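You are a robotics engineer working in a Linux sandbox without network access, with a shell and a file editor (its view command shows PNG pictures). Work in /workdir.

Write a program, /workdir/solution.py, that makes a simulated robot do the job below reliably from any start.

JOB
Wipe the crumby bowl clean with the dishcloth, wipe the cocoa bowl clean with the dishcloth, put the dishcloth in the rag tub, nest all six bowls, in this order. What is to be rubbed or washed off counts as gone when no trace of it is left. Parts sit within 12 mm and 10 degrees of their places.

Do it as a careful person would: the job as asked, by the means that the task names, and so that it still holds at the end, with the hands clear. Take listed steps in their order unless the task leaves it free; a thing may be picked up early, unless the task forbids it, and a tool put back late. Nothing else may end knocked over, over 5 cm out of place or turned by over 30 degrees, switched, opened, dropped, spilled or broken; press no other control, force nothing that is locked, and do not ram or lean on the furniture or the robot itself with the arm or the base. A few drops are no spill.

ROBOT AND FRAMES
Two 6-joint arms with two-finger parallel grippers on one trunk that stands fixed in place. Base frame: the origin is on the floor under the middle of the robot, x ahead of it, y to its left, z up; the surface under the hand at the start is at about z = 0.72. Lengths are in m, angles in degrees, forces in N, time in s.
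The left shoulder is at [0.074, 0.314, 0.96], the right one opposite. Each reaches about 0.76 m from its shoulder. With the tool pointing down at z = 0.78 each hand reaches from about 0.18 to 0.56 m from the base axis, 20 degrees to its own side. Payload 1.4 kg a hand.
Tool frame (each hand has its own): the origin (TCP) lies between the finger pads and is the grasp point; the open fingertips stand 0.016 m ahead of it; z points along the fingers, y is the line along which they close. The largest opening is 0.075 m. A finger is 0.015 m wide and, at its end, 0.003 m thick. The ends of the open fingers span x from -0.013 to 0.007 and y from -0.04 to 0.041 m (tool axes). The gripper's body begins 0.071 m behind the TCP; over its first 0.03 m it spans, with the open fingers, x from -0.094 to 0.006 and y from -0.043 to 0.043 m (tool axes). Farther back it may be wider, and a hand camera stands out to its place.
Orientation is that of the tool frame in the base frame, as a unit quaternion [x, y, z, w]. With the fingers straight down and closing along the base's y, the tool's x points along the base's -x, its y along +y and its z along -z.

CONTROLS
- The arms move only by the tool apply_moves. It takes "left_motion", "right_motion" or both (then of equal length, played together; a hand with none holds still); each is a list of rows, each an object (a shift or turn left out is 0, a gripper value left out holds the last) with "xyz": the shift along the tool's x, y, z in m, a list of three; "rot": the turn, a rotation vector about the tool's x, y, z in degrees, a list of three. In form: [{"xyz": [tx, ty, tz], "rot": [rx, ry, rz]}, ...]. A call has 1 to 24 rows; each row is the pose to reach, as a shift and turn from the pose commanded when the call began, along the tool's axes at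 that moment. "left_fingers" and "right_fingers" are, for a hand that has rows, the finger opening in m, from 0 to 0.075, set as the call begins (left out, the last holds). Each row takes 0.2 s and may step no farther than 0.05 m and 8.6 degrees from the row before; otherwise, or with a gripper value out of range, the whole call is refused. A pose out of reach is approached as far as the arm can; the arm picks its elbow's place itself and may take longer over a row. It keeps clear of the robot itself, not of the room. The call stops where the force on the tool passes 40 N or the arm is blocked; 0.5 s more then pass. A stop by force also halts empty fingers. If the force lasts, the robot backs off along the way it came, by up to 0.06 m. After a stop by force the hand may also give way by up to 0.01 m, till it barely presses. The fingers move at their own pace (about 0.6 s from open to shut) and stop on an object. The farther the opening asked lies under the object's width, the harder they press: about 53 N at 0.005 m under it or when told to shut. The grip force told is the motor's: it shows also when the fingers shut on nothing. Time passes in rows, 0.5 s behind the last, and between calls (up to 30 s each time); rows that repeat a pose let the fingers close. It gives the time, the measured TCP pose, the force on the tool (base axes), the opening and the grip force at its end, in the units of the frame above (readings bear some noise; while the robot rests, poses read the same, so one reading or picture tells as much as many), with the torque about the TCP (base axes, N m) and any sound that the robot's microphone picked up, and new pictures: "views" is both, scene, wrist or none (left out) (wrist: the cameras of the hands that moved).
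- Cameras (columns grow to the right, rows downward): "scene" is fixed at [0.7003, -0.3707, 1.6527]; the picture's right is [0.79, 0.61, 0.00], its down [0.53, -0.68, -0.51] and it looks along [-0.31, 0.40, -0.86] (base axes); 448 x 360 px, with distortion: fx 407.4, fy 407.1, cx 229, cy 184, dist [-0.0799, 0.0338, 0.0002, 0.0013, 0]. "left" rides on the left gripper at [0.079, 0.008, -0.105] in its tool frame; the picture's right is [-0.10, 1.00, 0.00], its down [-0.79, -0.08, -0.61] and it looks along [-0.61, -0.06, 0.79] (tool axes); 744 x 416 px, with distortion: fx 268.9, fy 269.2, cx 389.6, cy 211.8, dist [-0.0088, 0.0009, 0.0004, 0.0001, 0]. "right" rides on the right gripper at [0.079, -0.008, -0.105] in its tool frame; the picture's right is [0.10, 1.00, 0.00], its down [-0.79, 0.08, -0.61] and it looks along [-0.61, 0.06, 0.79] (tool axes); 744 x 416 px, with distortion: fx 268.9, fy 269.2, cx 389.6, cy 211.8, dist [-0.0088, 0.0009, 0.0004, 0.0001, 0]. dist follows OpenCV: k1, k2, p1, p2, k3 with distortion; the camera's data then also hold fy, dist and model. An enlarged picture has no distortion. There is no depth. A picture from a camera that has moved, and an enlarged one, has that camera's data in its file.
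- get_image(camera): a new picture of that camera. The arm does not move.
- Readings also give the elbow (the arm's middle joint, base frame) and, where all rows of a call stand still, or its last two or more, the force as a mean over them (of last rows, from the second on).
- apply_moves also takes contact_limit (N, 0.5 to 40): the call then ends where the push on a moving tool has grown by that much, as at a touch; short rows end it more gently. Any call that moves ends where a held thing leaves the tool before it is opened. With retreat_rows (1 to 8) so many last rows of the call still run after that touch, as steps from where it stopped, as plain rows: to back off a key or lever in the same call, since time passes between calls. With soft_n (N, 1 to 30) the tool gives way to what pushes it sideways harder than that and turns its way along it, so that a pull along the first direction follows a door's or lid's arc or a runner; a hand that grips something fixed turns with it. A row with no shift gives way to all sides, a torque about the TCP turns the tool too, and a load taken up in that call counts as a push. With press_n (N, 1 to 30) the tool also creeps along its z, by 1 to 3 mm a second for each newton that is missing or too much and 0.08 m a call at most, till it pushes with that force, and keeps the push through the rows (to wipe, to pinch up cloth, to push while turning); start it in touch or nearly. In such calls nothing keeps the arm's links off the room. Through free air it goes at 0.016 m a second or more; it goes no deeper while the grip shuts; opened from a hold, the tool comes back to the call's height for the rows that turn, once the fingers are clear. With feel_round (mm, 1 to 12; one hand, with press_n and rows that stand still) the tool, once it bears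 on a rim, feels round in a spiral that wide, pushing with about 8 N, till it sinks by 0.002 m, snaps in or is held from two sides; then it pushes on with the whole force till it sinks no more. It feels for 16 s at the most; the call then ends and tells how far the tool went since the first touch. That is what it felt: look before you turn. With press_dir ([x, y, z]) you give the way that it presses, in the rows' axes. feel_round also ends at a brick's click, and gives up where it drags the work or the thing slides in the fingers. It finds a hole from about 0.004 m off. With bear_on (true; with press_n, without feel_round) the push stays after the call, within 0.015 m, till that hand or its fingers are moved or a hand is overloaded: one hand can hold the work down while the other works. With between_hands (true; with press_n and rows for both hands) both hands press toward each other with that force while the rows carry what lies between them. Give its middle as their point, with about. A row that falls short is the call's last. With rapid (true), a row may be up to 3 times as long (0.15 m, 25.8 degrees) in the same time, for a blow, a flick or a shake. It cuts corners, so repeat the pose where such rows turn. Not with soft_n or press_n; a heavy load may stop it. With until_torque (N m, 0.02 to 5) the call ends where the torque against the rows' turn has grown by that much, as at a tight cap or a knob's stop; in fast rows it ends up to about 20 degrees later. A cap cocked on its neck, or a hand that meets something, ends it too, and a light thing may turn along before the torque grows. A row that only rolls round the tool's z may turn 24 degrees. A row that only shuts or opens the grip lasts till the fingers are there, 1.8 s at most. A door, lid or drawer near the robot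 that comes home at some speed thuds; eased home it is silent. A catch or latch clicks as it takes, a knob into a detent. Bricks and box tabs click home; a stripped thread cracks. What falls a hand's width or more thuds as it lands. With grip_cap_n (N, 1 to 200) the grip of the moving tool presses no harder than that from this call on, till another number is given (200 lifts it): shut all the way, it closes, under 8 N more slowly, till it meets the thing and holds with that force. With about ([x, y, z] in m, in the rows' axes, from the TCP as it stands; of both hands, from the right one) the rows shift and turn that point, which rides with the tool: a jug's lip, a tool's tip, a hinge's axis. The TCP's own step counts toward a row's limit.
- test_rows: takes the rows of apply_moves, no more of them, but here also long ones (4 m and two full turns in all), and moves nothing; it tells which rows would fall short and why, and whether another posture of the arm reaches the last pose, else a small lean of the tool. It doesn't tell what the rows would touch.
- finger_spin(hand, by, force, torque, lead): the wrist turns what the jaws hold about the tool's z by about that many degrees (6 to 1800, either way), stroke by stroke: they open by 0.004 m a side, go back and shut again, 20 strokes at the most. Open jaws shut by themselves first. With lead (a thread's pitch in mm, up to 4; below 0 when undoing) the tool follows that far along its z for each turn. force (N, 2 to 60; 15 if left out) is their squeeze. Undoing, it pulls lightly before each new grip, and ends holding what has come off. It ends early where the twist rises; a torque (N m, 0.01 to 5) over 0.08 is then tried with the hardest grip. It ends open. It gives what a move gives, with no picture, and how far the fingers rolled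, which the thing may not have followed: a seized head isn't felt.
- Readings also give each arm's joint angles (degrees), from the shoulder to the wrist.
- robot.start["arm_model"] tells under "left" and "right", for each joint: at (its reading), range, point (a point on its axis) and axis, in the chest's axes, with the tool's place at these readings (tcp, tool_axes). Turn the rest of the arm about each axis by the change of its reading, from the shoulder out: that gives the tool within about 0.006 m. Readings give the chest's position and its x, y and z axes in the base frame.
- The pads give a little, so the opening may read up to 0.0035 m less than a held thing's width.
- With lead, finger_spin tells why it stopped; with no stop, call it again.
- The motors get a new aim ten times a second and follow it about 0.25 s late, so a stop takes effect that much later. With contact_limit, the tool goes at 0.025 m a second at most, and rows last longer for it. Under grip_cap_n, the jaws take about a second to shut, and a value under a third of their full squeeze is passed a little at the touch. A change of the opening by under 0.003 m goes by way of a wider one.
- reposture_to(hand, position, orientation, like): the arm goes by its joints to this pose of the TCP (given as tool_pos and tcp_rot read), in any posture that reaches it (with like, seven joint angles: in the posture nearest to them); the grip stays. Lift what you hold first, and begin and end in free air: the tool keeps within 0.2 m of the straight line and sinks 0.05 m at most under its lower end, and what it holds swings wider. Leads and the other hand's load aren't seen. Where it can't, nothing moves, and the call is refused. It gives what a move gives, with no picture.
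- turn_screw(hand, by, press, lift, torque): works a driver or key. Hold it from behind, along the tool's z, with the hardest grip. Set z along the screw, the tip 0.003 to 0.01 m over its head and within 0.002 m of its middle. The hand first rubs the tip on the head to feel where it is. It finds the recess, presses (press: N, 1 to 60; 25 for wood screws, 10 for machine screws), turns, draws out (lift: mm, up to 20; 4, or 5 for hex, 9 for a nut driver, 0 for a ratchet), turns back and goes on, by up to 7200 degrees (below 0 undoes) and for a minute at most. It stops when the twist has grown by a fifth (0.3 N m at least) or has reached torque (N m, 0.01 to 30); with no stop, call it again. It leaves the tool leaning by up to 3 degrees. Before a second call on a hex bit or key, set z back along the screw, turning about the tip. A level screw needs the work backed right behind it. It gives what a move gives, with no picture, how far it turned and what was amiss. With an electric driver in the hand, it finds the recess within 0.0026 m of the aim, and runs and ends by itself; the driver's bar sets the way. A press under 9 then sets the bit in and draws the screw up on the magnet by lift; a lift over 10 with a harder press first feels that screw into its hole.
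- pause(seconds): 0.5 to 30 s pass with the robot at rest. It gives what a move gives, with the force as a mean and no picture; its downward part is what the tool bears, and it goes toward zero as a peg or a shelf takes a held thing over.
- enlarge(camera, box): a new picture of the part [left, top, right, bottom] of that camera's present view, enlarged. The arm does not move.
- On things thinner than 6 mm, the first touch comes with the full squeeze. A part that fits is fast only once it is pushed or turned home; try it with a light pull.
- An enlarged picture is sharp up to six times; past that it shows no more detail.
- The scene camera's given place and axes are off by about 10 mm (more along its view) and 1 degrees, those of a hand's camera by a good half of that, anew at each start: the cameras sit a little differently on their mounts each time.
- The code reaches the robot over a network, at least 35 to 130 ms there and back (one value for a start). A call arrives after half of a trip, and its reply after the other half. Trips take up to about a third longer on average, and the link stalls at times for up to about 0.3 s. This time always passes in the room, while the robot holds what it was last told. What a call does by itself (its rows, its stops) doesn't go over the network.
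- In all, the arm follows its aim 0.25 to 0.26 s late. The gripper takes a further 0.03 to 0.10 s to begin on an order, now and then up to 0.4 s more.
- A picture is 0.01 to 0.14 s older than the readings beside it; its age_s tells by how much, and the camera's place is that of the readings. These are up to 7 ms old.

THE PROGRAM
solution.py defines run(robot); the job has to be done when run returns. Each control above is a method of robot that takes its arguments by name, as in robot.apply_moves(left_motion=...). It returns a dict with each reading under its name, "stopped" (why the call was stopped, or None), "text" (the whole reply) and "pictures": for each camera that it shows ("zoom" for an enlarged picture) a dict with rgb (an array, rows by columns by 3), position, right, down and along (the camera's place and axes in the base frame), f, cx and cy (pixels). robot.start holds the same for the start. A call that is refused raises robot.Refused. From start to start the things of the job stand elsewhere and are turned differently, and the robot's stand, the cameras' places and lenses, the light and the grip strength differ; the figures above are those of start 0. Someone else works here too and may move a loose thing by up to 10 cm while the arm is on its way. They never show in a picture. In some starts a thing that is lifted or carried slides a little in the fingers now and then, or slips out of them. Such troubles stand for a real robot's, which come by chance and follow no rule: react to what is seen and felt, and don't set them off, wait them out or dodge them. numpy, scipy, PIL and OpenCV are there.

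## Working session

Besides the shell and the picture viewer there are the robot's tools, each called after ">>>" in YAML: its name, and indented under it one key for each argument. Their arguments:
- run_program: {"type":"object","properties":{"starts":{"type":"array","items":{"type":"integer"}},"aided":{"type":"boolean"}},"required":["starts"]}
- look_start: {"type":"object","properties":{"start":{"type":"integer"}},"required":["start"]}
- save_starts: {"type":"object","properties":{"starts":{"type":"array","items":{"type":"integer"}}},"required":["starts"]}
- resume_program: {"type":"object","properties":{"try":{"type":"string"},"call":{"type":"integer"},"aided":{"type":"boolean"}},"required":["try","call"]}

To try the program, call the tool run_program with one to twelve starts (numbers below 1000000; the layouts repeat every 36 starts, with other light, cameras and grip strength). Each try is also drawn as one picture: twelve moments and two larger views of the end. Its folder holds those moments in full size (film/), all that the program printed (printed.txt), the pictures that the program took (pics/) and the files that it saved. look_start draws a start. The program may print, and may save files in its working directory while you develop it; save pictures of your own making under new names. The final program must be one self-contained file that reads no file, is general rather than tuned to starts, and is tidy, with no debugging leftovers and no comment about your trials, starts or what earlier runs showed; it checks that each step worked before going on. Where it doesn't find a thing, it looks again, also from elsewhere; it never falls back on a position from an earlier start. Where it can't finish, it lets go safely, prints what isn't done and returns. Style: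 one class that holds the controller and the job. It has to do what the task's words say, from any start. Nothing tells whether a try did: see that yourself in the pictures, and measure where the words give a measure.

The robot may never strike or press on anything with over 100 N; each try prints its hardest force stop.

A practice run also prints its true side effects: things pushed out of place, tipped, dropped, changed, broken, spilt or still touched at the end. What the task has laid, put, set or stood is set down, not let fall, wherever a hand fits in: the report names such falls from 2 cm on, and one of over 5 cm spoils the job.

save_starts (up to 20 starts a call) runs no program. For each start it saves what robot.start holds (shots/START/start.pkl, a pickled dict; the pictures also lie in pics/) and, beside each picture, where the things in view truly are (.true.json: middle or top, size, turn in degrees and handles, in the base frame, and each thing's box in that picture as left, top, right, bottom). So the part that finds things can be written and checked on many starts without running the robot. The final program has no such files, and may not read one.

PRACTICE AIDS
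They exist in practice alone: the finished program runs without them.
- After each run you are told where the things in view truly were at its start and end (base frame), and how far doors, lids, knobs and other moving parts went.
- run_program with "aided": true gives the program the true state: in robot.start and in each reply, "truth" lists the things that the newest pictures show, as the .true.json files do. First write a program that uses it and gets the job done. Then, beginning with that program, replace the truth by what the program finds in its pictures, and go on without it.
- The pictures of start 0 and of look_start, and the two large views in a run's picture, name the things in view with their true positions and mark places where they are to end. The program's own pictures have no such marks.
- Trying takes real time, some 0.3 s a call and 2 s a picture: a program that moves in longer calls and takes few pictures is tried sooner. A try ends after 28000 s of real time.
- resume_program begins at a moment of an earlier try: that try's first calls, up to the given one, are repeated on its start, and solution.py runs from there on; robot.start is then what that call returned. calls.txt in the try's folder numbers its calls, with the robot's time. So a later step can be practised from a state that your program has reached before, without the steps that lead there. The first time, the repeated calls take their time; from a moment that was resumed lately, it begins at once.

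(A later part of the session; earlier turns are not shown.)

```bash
            self.hover_and_sight(hand, TUB, lambda: self.tub_poses(hand)[0])
            if not self.holds(hand):
                continue
            high, low = self.tub_poses(hand)
            self.move(hand, line(self.pose(hand), high) + line(high, low, 0.02))
            self.cloth_moved(hand)
            self.let_go(hand, 0.028)
            self.go(hand, high, 0.03)
            if self.cloth_in_tub(hand):
                return
        raise RuntimeError("the dishcloth does not lie in the rag tub")

    def let_go(self, hand, opening):
        self.grip(hand, opening)
        self.holding[hand] = None

    def cloth_in_tub(self, hand):
        for distance in (0.22, 0.28):
            self.travel(hand, self.outlook(hand, self.place[TUB] + UP * rim_height(TUB), distance), 0.075)
            view = self.look(hand)
            fit = self.sight(view, TUB)
            if fit is not None:
                mouth = np.zeros_like(view.clear)
                cv2.fillConvexPoly(mouth, project(view, fit.rim).astype(np.int32), 1)
                red = cloth_mask(view)
                around = cv2.dilate(mouth, np.ones((61, 61))) - cv2.dilate(mouth, np.ones((5, 5)))
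                inside, outside = (red * mouth).sum(), (red * around).sum()
                if inside > 0.04 * mouth.sum():
                    self.note(CLOTH, fit.centre)
                    return outside < 0.01 * mouth.sum()
        return False

    # ------------------------------------------------------------ the bowls

    def free_spots(self, name, movable=()):
        """Spots among the things where this one could stand, each with the movable things in its way."""
        hull = ConvexHull(self.table_corners).equations
        low, high = np.min(self.table_corners, axis=0), np.max(self.table_corners, axis=0)
        spots = []
        for x in np.arange(max(low[0], PLATFORM_FRONT + 0.06), high[0], 0.01):
            for y in np.arange(low[1], high[1], 0.01):
                spot = np.array([x, y, 0.0])
                blockers = [other for other, place in self.place.items()
                            if other != name and apart(spot, place) < RADIUS[name] + RADIUS[other] + 0.018]
                if (hull @ [x, y, 1] < 0).all() and all(other in movable for other in blockers):
                    spots.append((spot, blockers))
        return spots

    def bring_within_reach(self, name):
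        """If the wiping hand cannot get at the bowl, moves it closer, and first what stands in the way."""
        for _ in range(5):
            here = self.known(name)
            stretch = apart(here, SHOULDER[self.wiper])
            if stretch > 0.56:
                self.look_round(name)
                here = self.place[name]
            if apart(here, SHOULDER[self.wiper]) < 0.605 and self.wipe_stance(self.wiper, name):
                return
            spots = [(apart(spot, here) + 0.15 * len(blockers), spot, blockers)
                     for spot, blockers in self.free_spots(name, BOWLS[2:])
                     if 0.28 < apart(spot, SHOULDER[self.wiper]) < 0.585 and spot[0] > 0.27 and apart(spot, here) > 0.02]
            if not spots:
                break
            _, spot, blockers = min(spots, key=lambda option: option[0])
            if not blockers:
                self.transfer(name, spot)
                continue
            other = blockers[0]
            room = [aside for aside, _ in self.free_spots(other)
                    if apart(aside, spot) > RADIUS[name] + RADIUS[other] + 0.035
                    and min(apart(aside, shoulder) for shoulder in SHOULDER.values()) < 0.58]
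            if not room:
                break
            self.transfer(other, min(room, key=lambda aside: apart(aside, self.place[other])
                                     - 4 * min(0.035, self.elbow_room(other, aside))))
        raise RuntimeError(f"the {name} cannot be brought within reach of the cloth")

    def elbow_room(self, name, spot):
        return min(apart(spot, place) - RADIUS[name] - RADIUS[other]
                   for other, place in self.place.items() if other != name)

    def look_round(self, name):
        """Takes the places of a bowl and its neighbours from one picture."""
        for _ in range(3):
            hand = min(SHOULDER, key=lambda hand: apart(self.place[name], SHOULDER[hand]))
            inward = unit(level(SHOULDER[self.wiper] - self.place[name]))
            self.travel(hand, self.outlook(hand, self.place[name] + 0.05 * inward + UP * TABLE, 0.38))
            view = self.look(hand)
            if self.sight(view, name):
                for other in VESSELS:
                    if other != name and other in self.place and apart(self.place[other], self.place[name]) < 0.3:
                        self.sight(view, other, spans=(0.03,))
                return
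            self.search(name)

    def plan_grip(self, name, centre, goal, hands=tuple(SHOULDER)):
        """The hand, azimuth, side and lean for a grip on the rim that also suits the goal."""
        azimuths, options = np.radians(np.arange(0, 360, 15)), []
        neighbours = self.nest if apart(centre, self.place[CRUMBY]) < 0.05 else ()
        at_goal = self.nest if apart(goal, self.place[CRUMBY]) < 0.03 else ()
        for hand in hands:
            if max(apart(SHOULDER[hand], centre), apart(SHOULDER[hand], goal)) > 0.82:
                continue
            for side in (1, -1):
                ends = []
                for azimuth in azimuths:
                    pose = rim_grip(name, goal + UP * rim_height(name), azimuth, side, FLARE[name])
                    ends.append((self.strain(hand, [pose, shifted(pose, 0.085 * UP)], 0.014, ignore=(name, *at_goal)),
                                 posture(hand, pose).angles[5]))
                for extra in np.radians((0, 7, 14, 20)):
                    for azimuth in azimuths:
                        pose = rim_grip(name, centre, azimuth, side, FLARE[name] + extra)
                        cost = self.strain(hand, [pose, shifted(pose, 0.085 * UP), self.grip_hover(pose)],
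                                           self.grip_opening(name), ignore=(name, *neighbours)) + 9 * extra
                        roll = posture(hand, pose).angles[5]
                        cost += min(end + 0.25 * abs(roll - end_roll) for end, end_roll in ends)
                        options.append((cost + 0.5 * apart(SHOULDER[hand], centre), hand, azimuth, side,
                                        FLARE[name] + extra))
        if not options or min(options)[0] > 12:
            raise RuntimeError(f"the {name} is out of reach")
        return min(options)[1:]

    @staticmethod
    def grip_opening(name):
        return 0.032 if name == TINY else 0.038

    @staticmethod
    def grip_hover(pose):
        return shifted(backed(pose, 0.05), 0.05 * UP)

    def pick_bowl(self, name, goal):
        """Takes the bowl by its rim; gives the hand, or None if the grip has to be tried again."""
        centre = self.known(name) + UP * rim_height(name)
        hand, azimuth, side, lean = self.plan_grip(name, centre, goal)
        grip = rim_grip(name, centre, azimuth, side, lean)
        self.travel(hand, self.grip_hover(grip), self.grip_opening(name))
        for stage in (0.035, 0.0, None):
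            fit = self.sight(self.look(hand), name, (0.03, 0.13) if stage else (0.015,))
            if fit is None or apart(fit.centre, centre) > (0.04 if stage else 0.014):
                self.go(hand, self.grip_hover(grip))
                if stage:
                    fit or self.relocate(hand, name)
                return None
            centre = fit.centre
            position, rotation = rim_grip(name, centre, azimuth, side, lean)
            grip = position, turn([*fit.tilt, 0.0]).T @ rotation
            if stage is not None:
                self.go(hand, backed(grip, stage), 0.025 if stage else 0.012)
            elif np.linalg.norm(position - self.pose(hand)[0]) > 0.003:
                self.go(hand, (position, self.pose(hand)[1]))
        self.grip(hand, 0.0)
        self.holding[hand] = name
        position, rotation = rim_grip(name, np.zeros(3), azimuth, side, FLARE[name])
        self.in_hand = -rotation.T @ position, rotation[2]
        self.go(hand, shifted(self.pose(hand), 0.025 * UP), 0.01)
        if self.holds(hand) and self.sight_held(hand, self.look(hand), 0.02):
            return hand
        self.put_aside(hand)
        return None

    def relocate(self, hand, name):
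        """Looks again, from above and then from everywhere, for a bowl that is not where it was."""
        self.travel(hand, self.outlook(hand, self.place[name] + UP * rim_height(name), 0.3))
        if not self.sight(self.look(hand), name):
            self.search(name)

    def sight_held(self, hand, view, span):
        """Measures how the bowl sits in the fingers, and hides it in the view; false if not seen."""
        name, (position, rotation) = self.holding[hand], self.pose(hand)
        tilt = righting(rotation @ self.in_hand[1])
        near = position + turn(tilt) @ rotation @ self.in_hand[0]
        fit = find_rims(view, RADIUS[name], near, span, (0.005, 0.1), tilt[:2])[0]
        centre = fit.rim.mean(axis=0)
        seen = fit.score > 0.4 and abs(np.linalg.norm(centre - position) - RADIUS[name]) < 0.012
        if seen:
            self.in_hand = rotation.T @ (centre - position), rotation.T @ fit.normal
        body = [ring(24) * RADIUS[name] * share - UP * HEIGHT[name] * depth
                for share, depth in ((1.0, 0.0), (0.82, 0.55), (FLOOR_SHARE + 0.04, 1.0))]
        axes = turn(righting(rotation @ self.in_hand[1]))
        hide(view, position + rotation @ self.in_hand[0] + np.vstack(body) @ axes, margin=3)
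        return seen

    def holding_pose(self, rotation, centre):
        """The pose nearest this rotation that holds the bowl level with its rim's centre here."""
        rotation = turn(righting(rotation @ self.in_hand[1])) @ rotation
        return centre - rotation @ self.in_hand[0], rotation

    def carry(self, hand, goal, among):
        """Carries the held bowl, no higher than needed, to above the goal; false if it did not get there."""
        name, start = self.holding[hand], self.pose(hand)
        here = start[0] + start[1] @ self.in_hand[0]
        way = [here + (goal - here) * t for t in np.linspace(0, 1, 12)]
        beneath = [HEIGHT[other] for other, place in self.place.items() if other != name
                   and min(apart(point, place) for point in way) < RADIUS[name] + RADIUS[other] + 0.008]
        height = UP * (rim_height(name) + max(beneath, default=0.0) + 0.02)
        lifted = level(here) + height
        lifted[0] = max(lifted[0], min(PLATFORM_FRONT + RADIUS[name] + 0.02, lifted[0] + 0.025))
        first = lifted - start[1] @ self.in_hand[0], start[1]
        upright, options = righting(start[1] @ self.in_hand[1]), []
        for yaw in np.radians(np.arange(-195, 196, 15)):
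            count = int(max(apart(here, goal) / 0.03, abs(yaw) / 0.11, np.linalg.norm(upright) / 0.06)) + 2
            shares = np.arange(1, count + 1) / count
            rotations = [turn(UP * yaw * t) @ turn(upright * t) @ start[1] for t in shares]
            path = [(lifted + (goal + height - lifted) * t - rotation @ self.in_hand[0], rotation)
                    for t, rotation in zip(shares, rotations)]
            seat = self.holding_pose(rotations[-1], goal + UP * rim_height(name))
            cost = (self.strain(hand, [seat, path[-1], backed(seat, 0.05)], 0.014, ignore=among)
                    + 0.5 * self.strain(hand, path[::2], 0.006, ignore=among) + 0.25 * abs(yaw))
            options.append((cost, yaw, path))
        return self.move(hand, line(start, first, 0.02) + min(options)[2])

    def transfer(self, name, spot=None):
        """Moves a bowl to a spot on the table or, without one, into the nest; true if it was set down."""
        goal = self.place[CRUMBY] if spot is None else spot
        hand = self.pick_bowl(name, goal)
        if hand is None:
            return False
        for _ in range(4):
            goal = self.place[CRUMBY] if spot is None else spot
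            arrived = self.carry(hand, goal, self.nest if spot is None else ())
            self.place[name] = level(self.pose(hand)[0] + self.pose(hand)[1] @ self.in_hand[0])
            if not self.holds(hand):
                self.go(hand, shifted(self.pose(hand), 0.04 * UP))
                return False
            if arrived and spot is not None:
                self.set_down(hand, self.holding_pose(self.pose(hand)[1], spot + UP * rim_height(name)))
                return True
            if arrived and self.seat(hand):
                return True
        self.put_aside(hand)
        return False

    def seat(self, hand):
        """Lowers the held bowl into the nest, steering by both rims; false if the nest is not below it."""
        name, seat = self.holding[hand], None
        hover = self.pose(hand)
        for gap in (0.03, 0.012, 0.006, 0.006, 0.006, None):
            view = self.look(hand)
            self.sight_held(hand, view, 0.012)
            expected = self.place[CRUMBY]
            fits = self.sight_nest(view, self.nest, (0.012,) if seat else (0.03, 0.13))
            if not self.holds(hand) or apart(expected, self.place[CRUMBY]) > 0.035:
                return False
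            if fits is None and seat is None:
                self.find_nest_aside(hand)
                return False
            if fits is not None:
                outer = fits[CRUMBY]
                inner = fits.get(self.nest[-1], outer).centre
                pull = level(outer.centre - inner)
                centre = level(inner) + unit(pull) * min(0.0025, np.linalg.norm(pull))
                centre += UP * (outer.centre[2] + HEIGHT[name] - HEIGHT[CRUMBY] + len(self.nest) * SHEET)
                error = turn([*outer.tilt, 0.0])
                position, rotation = self.holding_pose(error @ self.pose(hand)[1], centre)
                seat = position, error.T @ rotation
            off = seat[0] - self.pose(hand)[0]
            if gap is None or (gap < 0.01 and apart(off, np.zeros(3)) < 0.002 and off[2] > -0.016):
                break
            above = shifted(seat, UP * max(gap, -off[2])) if apart(off, np.zeros(3)) > 0.008 else self.pose(hand)
            if not self.move(hand, line(self.pose(hand), above) + line(above, shifted(seat, UP * gap), 0.015)):
                self.go(hand, hover, 0.02)
                return False
        self.set_down(hand, seat)
        return True

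    def find_nest_aside(self, hand):
        """With a bowl in the hand, steps aside and up so that it does not hide the nest."""
        start = self.pose(hand)
        across = unit(level(start[1] @ self.in_hand[0]))
        ways = [across * 0.09, -across * 0.12, np.cross(across, UP) * 0.08, -np.cross(across, UP) * 0.08]
        for way in ways:
            pose = shifted(start, way + 0.04 * UP)
            if self.strain(hand, [pose], 0.006) < 10 and self.holds(hand) and self.go(hand, pose, 0.03):
                view = self.look(hand)
                self.sight_held(hand, view, 0.012)
                if self.sight_nest(view, self.nest):
                    return

    def set_down(self, hand, seat):
        """Lowers the held bowl till it bears, opens just enough and draws out along its wall."""
        name = self.holding[hand]
        self.go(hand, shifted(seat, 0.003 * UP), 0.01)
        for _ in range(5):
            before = self.pose(hand)
            aim = np.r_[seat[0][:2], before[0][2] - 0.005]
            self.go(hand, (aim, before[1]), 0.003, touching=True)
            if before[0][2] - self.pose(hand)[0][2] < 0.0028 and before[0][2] < seat[0][2] + 0.006:
                break
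        rest = self.pose(hand)
        self.place[name] = level(rest[0] + rest[1] @ self.in_hand[0])
        inward = unit(level(rest[1] @ self.in_hand[0]))
        self.move(hand, [rest] * 3, fingers=self.opening(hand) + 0.008)
        self.holding[hand] = None
        clear = shifted(backed(rest, 0.03), 0.0015 * inward)
        self.move(hand, line(self.pose(hand), clear, 0.006) + line(clear, shifted(clear, 0.04 * UP), 0.02))

    def put_aside(self, hand):
        """Sets what the hand holds on the nearest free spot of the table."""
        name = self.holding[hand]
        if not self.holds(hand):
            self.go(hand, shifted(self.pose(hand), 0.05 * UP))
            return
        position, rotation = self.pose(hand)
        here = level(position if name == CLOTH else position + rotation @ self.in_hand[0])
        spots = [spot for spot, _ in self.free_spots(name) if 0.22 < apart(spot, SHOULDER[hand]) < 0.5]
        if self.elbow_room(name, here) > -0.004 and (name != CLOTH or not spots):
            spots = [here]
        spot = min(spots, key=lambda spot: apart(spot, here), default=here)
        if name == CLOTH:
            rotation = self.pinch_rotation(hand, spot, 0.0, None)
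            self.travel(hand, (spot + UP * (TABLE + 0.15), rotation))
            self.go(hand, (spot + UP * (TABLE + 0.028), rotation), 0.03)
            self.let_go(hand, 0.05)
            self.go(hand, (spot + UP * (TABLE + 0.13), rotation))
            self.note(CLOTH, spot)
        else:
            if apart(spot, here) > 0.005:
                self.carry(hand, spot, ())
            self.set_down(hand, self.holding_pose(self.pose(hand)[1], spot + UP * rim_height(name)))

    def check_nest(self, hand, names):
        """Looks into the nest from above; gives the fits of its rims, or None."""
        for attempt in range(3):
            self.travel(hand, self.outlook(hand, self.place[CRUMBY] + UP * rim_height(CRUMBY), 0.24 + 0.03 * attempt),
                        0.075)
            fits = self.sight_nest(self.look(hand), names)
            if fits is None:
                self.search(CRUMBY)
            elif attempt or all(name in fits for name in names):
                return fits
        return None

    def nest_bowls(self):
        for name in BOWLS[1:]:
            for _ in range(6):
                if not self.transfer(name) and apart(self.place[name], self.place[CRUMBY]) > RADIUS[CRUMBY]:
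                    continue
                hand = min(SHOULDER, key=lambda hand: apart(self.pose(hand)[0], self.place[CRUMBY]))
                fits = self.check_nest(hand, self.nest + [name])
                if fits and name in fits:
                    self.nest.append(name)
                    break
            else:
                raise RuntimeError(f"the {name} does not sit in the nest")


WIPE_CALLS = 2


def run(robot):
    BowlJob(robot).run()
E
cat > dev/foot.py <<'E'


# ======== dev footer
import pickle as _pk, time as _tm, traceback as _tb
_dbg = open('dbg.txt', 'w', buffering=1)
def _fmt(v):
    if isinstance(v, SimpleNamespace):
        if hasattr(v, 'score'): return f"fit{np.round(v.centre*1000,1).tolist()} tilt{np.round(np.degrees(v.tilt),1).tolist()} s{v.score:.2f} v{v.seen:.2f}"
        if hasattr(v, 'area'): return f"cloth{np.round(v.centre[:2],3)} a{v.area:.4f} w{v.whole:.2f}"
        return 'view'
    if isinstance(v, np.ndarray): return str(np.round(v, 3).tolist()) if v.size <= 6 else f'arr{len(v)}'
    if isinstance(v, dict): return '{' + '; '.join(f'{k[:6]}:{_fmt(x)}' for k, x in v.items()) + '}'
    if isinstance(v, (tuple, list)): return '(' + ', '.join(_fmt(x) for x in v[:6]) + ')'
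    if isinstance(v, (float, np.floating)): return f'{v:.3f}'
    return str(v)[:40]
class _Rec:
    def __init__(s, robot):
        s._r = robot; s.start = robot.start; s.Refused = robot.Refused; s.n = 0; s.truth = {}; s.t = 0
        s.f = open('log.pkl', 'wb') if not getattr(robot, 'replay', False) else None
        s._put('start', {}, robot.start)
    def _put(s, name, k, r):
        for t in r.get('truth') or []:
            if 'centre' in t and (('bowl' in t['name']) or 'tub' in t['name'] or 'cloth' in t['name']):
                key = CLOTH if 'cloth' in t['name'] else min(VESSELS, key=lambda n: abs(2 * RADIUS[n] - t['size'][0]))
                s.truth[key] = t
        s.t = r.get('time', s.t)
        if s.f:
            r = dict(r); r['pictures'] = {c: dict(p, rgb=cv2.imencode('.png', p['rgb'])[1]) for c, p in (r.get('pictures') or {}).items()}
            _pk.dump((name, k, r), s.f); s.f.flush()
    def __getattr__(s, name):
        def call(**k):
            r = getattr(s._r, name)(**k); s.n += 1; s._put(name, k, r)
            odd = r.get('stopped') or [f'{a}: {b}' for a, b in r.items() if 'out of reach' in a]
            if odd: print(s.n, '!!', str(odd)[:230], file=_dbg)
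            for a, b in r.items():
                if 'sound' in a or 'heard' in a: print(s.n, 'SOUND', a, b, file=_dbg)
            return r
        return call
def _trace(name):
    f = getattr(BowlJob, name)
    def g(self, *a, **k):
        rb = self.robot; n0 = rb.n
        r = f(self, *a, **k); extra = ''
        nm = next((x for x in a if isinstance(x, str) and x in RADIUS), None)
        if name == 'sight' and r is not None and nm in rb.truth:
            extra = f"err{np.round((r.centre - rb.truth[nm]['centre'] - UP * (HEIGHT[nm] / 2 - BEAD)) * 1000, 1).tolist()}"
        if name in ('check_nest', 'set_down') and CRUMBY in rb.truth:
            c = np.array(rb.truth[CRUMBY]['centre'])
            extra = 'TRUE ' + ' '.join(f"{np.round((np.array(rb.truth[b]['centre']) - c) * 1000).astype(int).tolist()}t{rb.truth[b]['tilt']}" for b in BOWLS[1:] if b in rb.truth and apart(rb.truth[b]['centre'], c) < .06)
        if name == 'sight_nest' and r:
            o = r[CRUMBY]; extra = ' '.join(f"{n[:3]}{np.round((x.centre - o.centre)[:2] * 1000, 1).tolist()}s{x.score:.2f}" for n, x in r.items() if n != CRUMBY); shown = _fmt(o)
        elif name == 'check_nest': shown = ''
        else: shown = _fmt(r)
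        if name == 'sight_held': extra = f"c{np.round(self.in_hand[0] * 1000, 1).tolist()} flare {np.degrees(np.arcsin(abs(self.in_hand[1][1]))):.1f} pitch {np.degrees(np.arcsin(self.in_hand[1][0])):.1f} w{self.opening(a[0])}"
        if name == 'move': shown = f"{r} err{np.round((self.pose(a[0])[0] - a[1][-1][0]) * 1000, 1).tolist()} z{self.pose(a[0])[0][2]} w{self.opening(a[0])}"; a = a[:1]
        if name == 'press': shown = f"{r} {self.pose(a[0])[0].tolist()} F{self.reading[a[0] + '_force']} w{self.opening(a[0])}"; a = a[:2]
        if name == 'survey': extra = ' '.join(f"{n[:3]}{np.round((p - rb.truth[n]['centre'])[:2] * 1000).astype(int).tolist() if n in rb.truth else np.round(p[:2], 3).tolist()}" for n, p in self.place.items())
        if name == 'calibrate': extra = _fmt(self.mount[a[0]] * 1000)
        print(f"{n0}-{rb.n} t{rb.t:.0f} {name}", *[_fmt(x) for x in a if isinstance(x, (str, float, int))], '->', shown, extra, file=_dbg)
        return r
    setattr(BowlJob, name, g)
for _n in _TRACED: _trace(_n)
def run(robot):
    try: (_EXPERIMENT or BowlJob.run)(BowlJob(_Rec(robot)))
    except Exception: _tb.print_exc(file=_dbg); raise
    print('cpu', round(_tm.process_time()), file=_dbg)
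E
cat > dev/build.sh <<'E'
#!/bin/bash
# build.sh            clean solution ; build.sh dev [experiment.py]  with logging footer
cd /workdir; cat src/1_geo.py src/2_vis.py src/3_job.py > ${OUT:-solution.py}
if [ "$1" = dev ]; then
 { echo; echo "_EXPERIMENT = None"; echo "_TRACED = [n for n in 'survey calibrate sight sight_nest sight_held move press pick_cloth wipe_stance rub traces_in cloth_in_tub plan_grip pick_bowl carry seat set_down transfer check_nest put_aside search relocate bring_within_reach centre_bowl sight_loose'.split() if hasattr(BowlJob, n)]"
 [ -n "$2" ] && cat $2; cat dev/foot.py; } >> ${OUT:-solution.py}
fi
python -m py_compile ${OUT:-solution.py}
E
chmod +x dev/build.sh; dev/build.sh dev; df -h /workdir | tail -1; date
```

```text
/dev/vda        252G  1.8G   80G   3% /
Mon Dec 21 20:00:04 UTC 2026
```

```bash
cd /workdir && wc -l src/* dev/* && cat src/1_geo.py
```

```text
     175 src/1_geo.py
     257 src/2_vis.py
     888 src/3_job.py
    3830 dev/a.png
      80 dev/base.py
       8 dev/build.sh
      24 dev/e1.py
      72 dev/e2.py
      66 dev/foot.py
      49 dev/kin.py
      10 dev/mos.py
    1275 dev/rows.pkl
   10563 dev/sheet0.png
   10878 dev/sheet1.png
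   10865 dev/sheet2.png
      23 dev/strip.py
      19 dev/summ.py
      22 dev/t1.py
      13 dev/t2.py
      19 dev/t3.py
      21 dev/t4.py
      28 dev/t5.py
      17 dev/t6.py
     193 dev/vis.py
   39395 total
"""Wipes two soiled bowls with the dishcloth, puts the cloth in the rag tub and nests six bowls.

Things are found with the hand cameras: a vessel by its rolled rim, the cloth by its colour.
A pose is a pair (position, rotation matrix) in the base frame.
"""
from types import SimpleNamespace

import cv2
import numpy as np
from scipy.spatial import ConvexHull
from scipy.spatial.transform import Rotation

UP = np.array([0.0, 0.0, 1.0])
TABLE = 0.72

CRUMBY, COCOA, TUB, CLOTH = "crumby bowl", "cocoa bowl", "rag tub", "dishcloth"
LARGE, MEDIUM, SMALL, TINY = (f"{size} prep bowl" for size in ("large", "medium", "small", "tiny"))
BOWLS = (CRUMBY, COCOA, LARGE, MEDIUM, SMALL, TINY)
VESSELS = BOWLS + (TUB,)
RADIUS = dict(zip(VESSELS + (CLOTH,), (0.1105, 0.0955, 0.0815, 0.0675, 0.0545, 0.0415, 0.074, 0.07)))
HEIGHT = dict(zip(VESSELS + (CLOTH,), (0.059, 0.054, 0.050, 0.046, 0.041, 0.036, 0.075, 0.015)))
FLARE = dict(zip(BOWLS, np.radians((32, 30, 28, 25, 21, 17))))  # the wall's lean under the rim
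BITE = dict(zip(BOWLS, (0.019, 0.018, 0.017, 0.016, 0.015, 0.015)))  # fingertips below the rim
FLOOR_SHARE = 0.52  # a bowl's flat floor against its rim
SHEET = 0.002  # thickness of a bowl's floor
BEAD = 0.002  # radius of the roll at a rim

SHOULDER = {"left": np.array([0.06, 0.3, 0.96]), "right": np.array([0.06, -0.3, 0.96])}
OTHER = {"left": "right", "right": "left"}
SHOULDER_OFFSET, UPPER_ARM, FOREARM, ELBOW_BEND = 0.02, 0.264, 0.2522, 0.2405
WRIST_LINK, HAND_LENGTH, HAND_OFFSET, FINGERTIP = 0.074, 0.1663, 0.044, 0.016
JOINT_LOW = np.radians([-100, -70, 14, -88, -88, -118])
JOINT_HIGH = np.radians([100, 118, 165, 88, 88, 118])
JOINT_LAG = np.radians([0.2, 0.85, 0.55, 0.55, 0.6, 0.45])  # friction holds a joint this far back
PLATFORM_FRONT, PLATFORM_BOTTOM, PLATFORM_TOP = 0.17, 0.82, 0.895


# ---------------------------------------------------------------- geometry

def turn(vector):
    return cv2.Rodrigues(np.asarray(vector, float))[0]


def turn_vector(matrix):
    return Rotation.from_matrix(matrix).as_rotvec()


def unit(vector):
    return vector / (np.linalg.norm(vector, axis=-1, keepdims=True) + 1e-12)


def level(vector):
    return np.array([vector[0], vector[1], 0.0])


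def apart(a, b):
    return float(np.hypot(a[0] - b[0], a[1] - b[1]))


def heading(angle):
    return np.array([np.cos(angle), np.sin(angle), 0.0])


def ring(count):
    angle = np.linspace(0, 2 * np.pi, count, endpoint=False)
    return np.column_stack([np.cos(angle), np.sin(angle), np.zeros(count)])


def righting(normal):
    """The smallest turn that points this direction straight up, as a rotation vector."""
    return unit(np.cross(normal, UP)) * np.arccos(np.clip(normal[2], -1, 1))


def rim_height(name):
    return TABLE + HEIGHT[name] - BEAD


def pointing_down(yaw=0.0, lean=0.0, outward=(1.0, 0.0, 0.0)):
    """Fingers down, turned by yaw, then swung by lean so that they point more outward."""
    return turn(np.cross(outward, UP) * lean) @ turn(UP * yaw) @ np.diag([-1.0, 1.0, -1.0])


def rim_grip(name, centre, azimuth, side, lean):
    """Pose with one finger inside and one outside the wall of a level bowl with this rim centre."""
    out = heading(azimuth)
    along = -(np.cos(lean) * UP + np.sin(lean) * out)
    closing = side * (np.cos(lean) * out - np.sin(lean) * UP)
    top = centre + out * (RADIUS[name] - 1.5 * BEAD) + UP * BEAD
    return top + along * (BITE[name] - FINGERTIP), np.column_stack([np.cross(closing, along), closing, along])


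def shifted(pose, shift):
    return pose[0] + shift, pose[1]


def backed(pose, distance):
    return shifted(pose, -distance * pose[1][:, 2])


def line(start, end, step=0.04, turn_step=0.12):
    """Evenly spaced poses after start, up to end."""
    spin = turn_vector(start[1].T @ end[1])
    count = int(max(np.linalg.norm(end[0] - start[0]) / step, np.linalg.norm(spin) / turn_step)) + 1
    return [(start[0] + (end[0] - start[0]) * t, start[1] @ turn(spin * t)) for t in np.arange(1, count + 1) / count]


def posture(hand, pose):
    """Joint angles for a pose, the arm's length to spare, and the two wrist points."""
    position, rotation = pose
    along = rotation[:, 2]
    wrist = position - HAND_LENGTH * along - HAND_OFFSET * rotation[:, 0]
    reach = wrist - SHOULDER[hand]
    azimuth = np.arctan2(reach[1], reach[0])
    out, side = heading(azimuth), heading(azimuth + np.pi / 2)
    pitch = np.arctan2(-along[2], along @ out)
    link = WRIST_LINK * (np.cos(pitch) * out - np.sin(pitch) * UP)
    ahead, above = (reach - link) @ out - SHOULDER_OFFSET, (reach - link)[2]
    spare = UPPER_ARM + FOREARM - np.hypot(ahead, above)
    span = UPPER_ARM + FOREARM - min(max(spare, 1e-6), 0.48)
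    shoulder = (np.pi / 2 - np.arctan2(above, ahead)
                - np.arccos((UPPER_ARM ** 2 + span ** 2 - FOREARM ** 2) / (2 * UPPER_ARM * span)))
    elbow = ELBOW_BEND + np.arccos((span ** 2 - UPPER_ARM ** 2 - FOREARM ** 2) / (2 * UPPER_ARM * FOREARM))
    unrolled = -np.sin(pitch) * out - np.cos(pitch) * UP
    angles = np.array([azimuth, shoulder, elbow, pitch - shoulder - elbow + np.pi / 2,
                       np.arcsin(np.clip(along @ side, -1, 1)),
                       np.arctan2(-unrolled @ rotation[:, 1], unrolled @ rotation[:, 0])])
    return SimpleNamespace(angles=angles, spare=spare, wrist=wrist, knuckle=wrist - link,
                           motor=wrist - 0.05 * unrolled)


def pose_of(hand, angles):
    azimuth, shoulder, elbow, bend, swing, roll = angles
    out, side = heading(azimuth), heading(azimuth + np.pi / 2)
    forearm, pitch = shoulder + elbow - ELBOW_BEND, shoulder + elbow + bend - np.pi / 2
    link = np.cos(pitch) * out - np.sin(pitch) * UP
    wrist = (SHOULDER[hand] + SHOULDER_OFFSET * out + WRIST_LINK * link
             + UPPER_ARM * (np.sin(shoulder) * out + np.cos(shoulder) * UP)
             + FOREARM * (np.sin(forearm) * out + np.cos(forearm) * UP))
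    along = np.cos(swing) * link + np.sin(swing) * side
    across = turn(along * roll) @ (-np.sin(pitch) * out - np.cos(pitch) * UP)
    return (wrist + HAND_LENGTH * along + HAND_OFFSET * across,
            np.column_stack([across, np.cross(along, across), along]))


def freedom(hand, pose):
    """Degrees left to the nearest joint stop; the arm's full stretch counts 1 degree to 2 mm."""
    arm = posture(hand, pose)
    stops = np.minimum(arm.angles - JOINT_LOW, JOINT_HIGH - arm.angles)
    stops[2] = JOINT_HIGH[2] - arm.angles[2]
    return min(np.degrees(stops.min()), arm.spare * 500)


def sweep(hand, start, end):
    """Like line, but the hand turns the way its joints allow, and keeps within their reach."""
    first, last = posture(hand, start).angles, posture(hand, end).angles
    fine = [(start[0] + (end[0] - start[0]) * t, pose_of(hand, first + (last - first) * t)[1])
            for t in np.linspace(0, 1, 9)]
    spin = sum(np.linalg.norm(turn_vector(a[1].T @ b[1])) for a, b in zip(fine, fine[1:]))
    count = int(max(np.linalg.norm(end[0] - start[0]) / 0.04, spin / 0.125)) + 1
    return [(start[0] + (end[0] - start[0]) * t, pose_of(hand, first + (last - first) * t)[1])
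            for t in np.arange(1, count + 1) / count]


def hand_balls(hand, pose, opening):
    """Balls (centres and radii) that stand in for the fingers, the camera and the wrist."""
    local = [[x, side * (opening / 2 + 0.003 + 0.027 * share), FINGERTIP - 0.078 * share, 0.0]
             for share in (0.2, 0.4, 0.6, 0.8, 1.0) for side in (-1, 1)
             for x in (0.007 - 0.011 * share, -0.013 - 0.05 * share)]
    local += [[x, y, -0.072, 0.0] for x in (0.006, -0.044, -0.094) for y in (-0.045, 0.0, 0.045)]
    local = np.array(local + [[0.085, 0.0, -0.107, 0.018], [0.04, 0.0, -0.115, 0.012]])
    arm = posture(hand, pose)
    return (np.vstack([pose[0] + local[:, :3] @ pose[1].T, arm.wrist, arm.knuckle, arm.motor]),
            np.r_[local[:, 3], 0.05, 0.05, 0.04])
```

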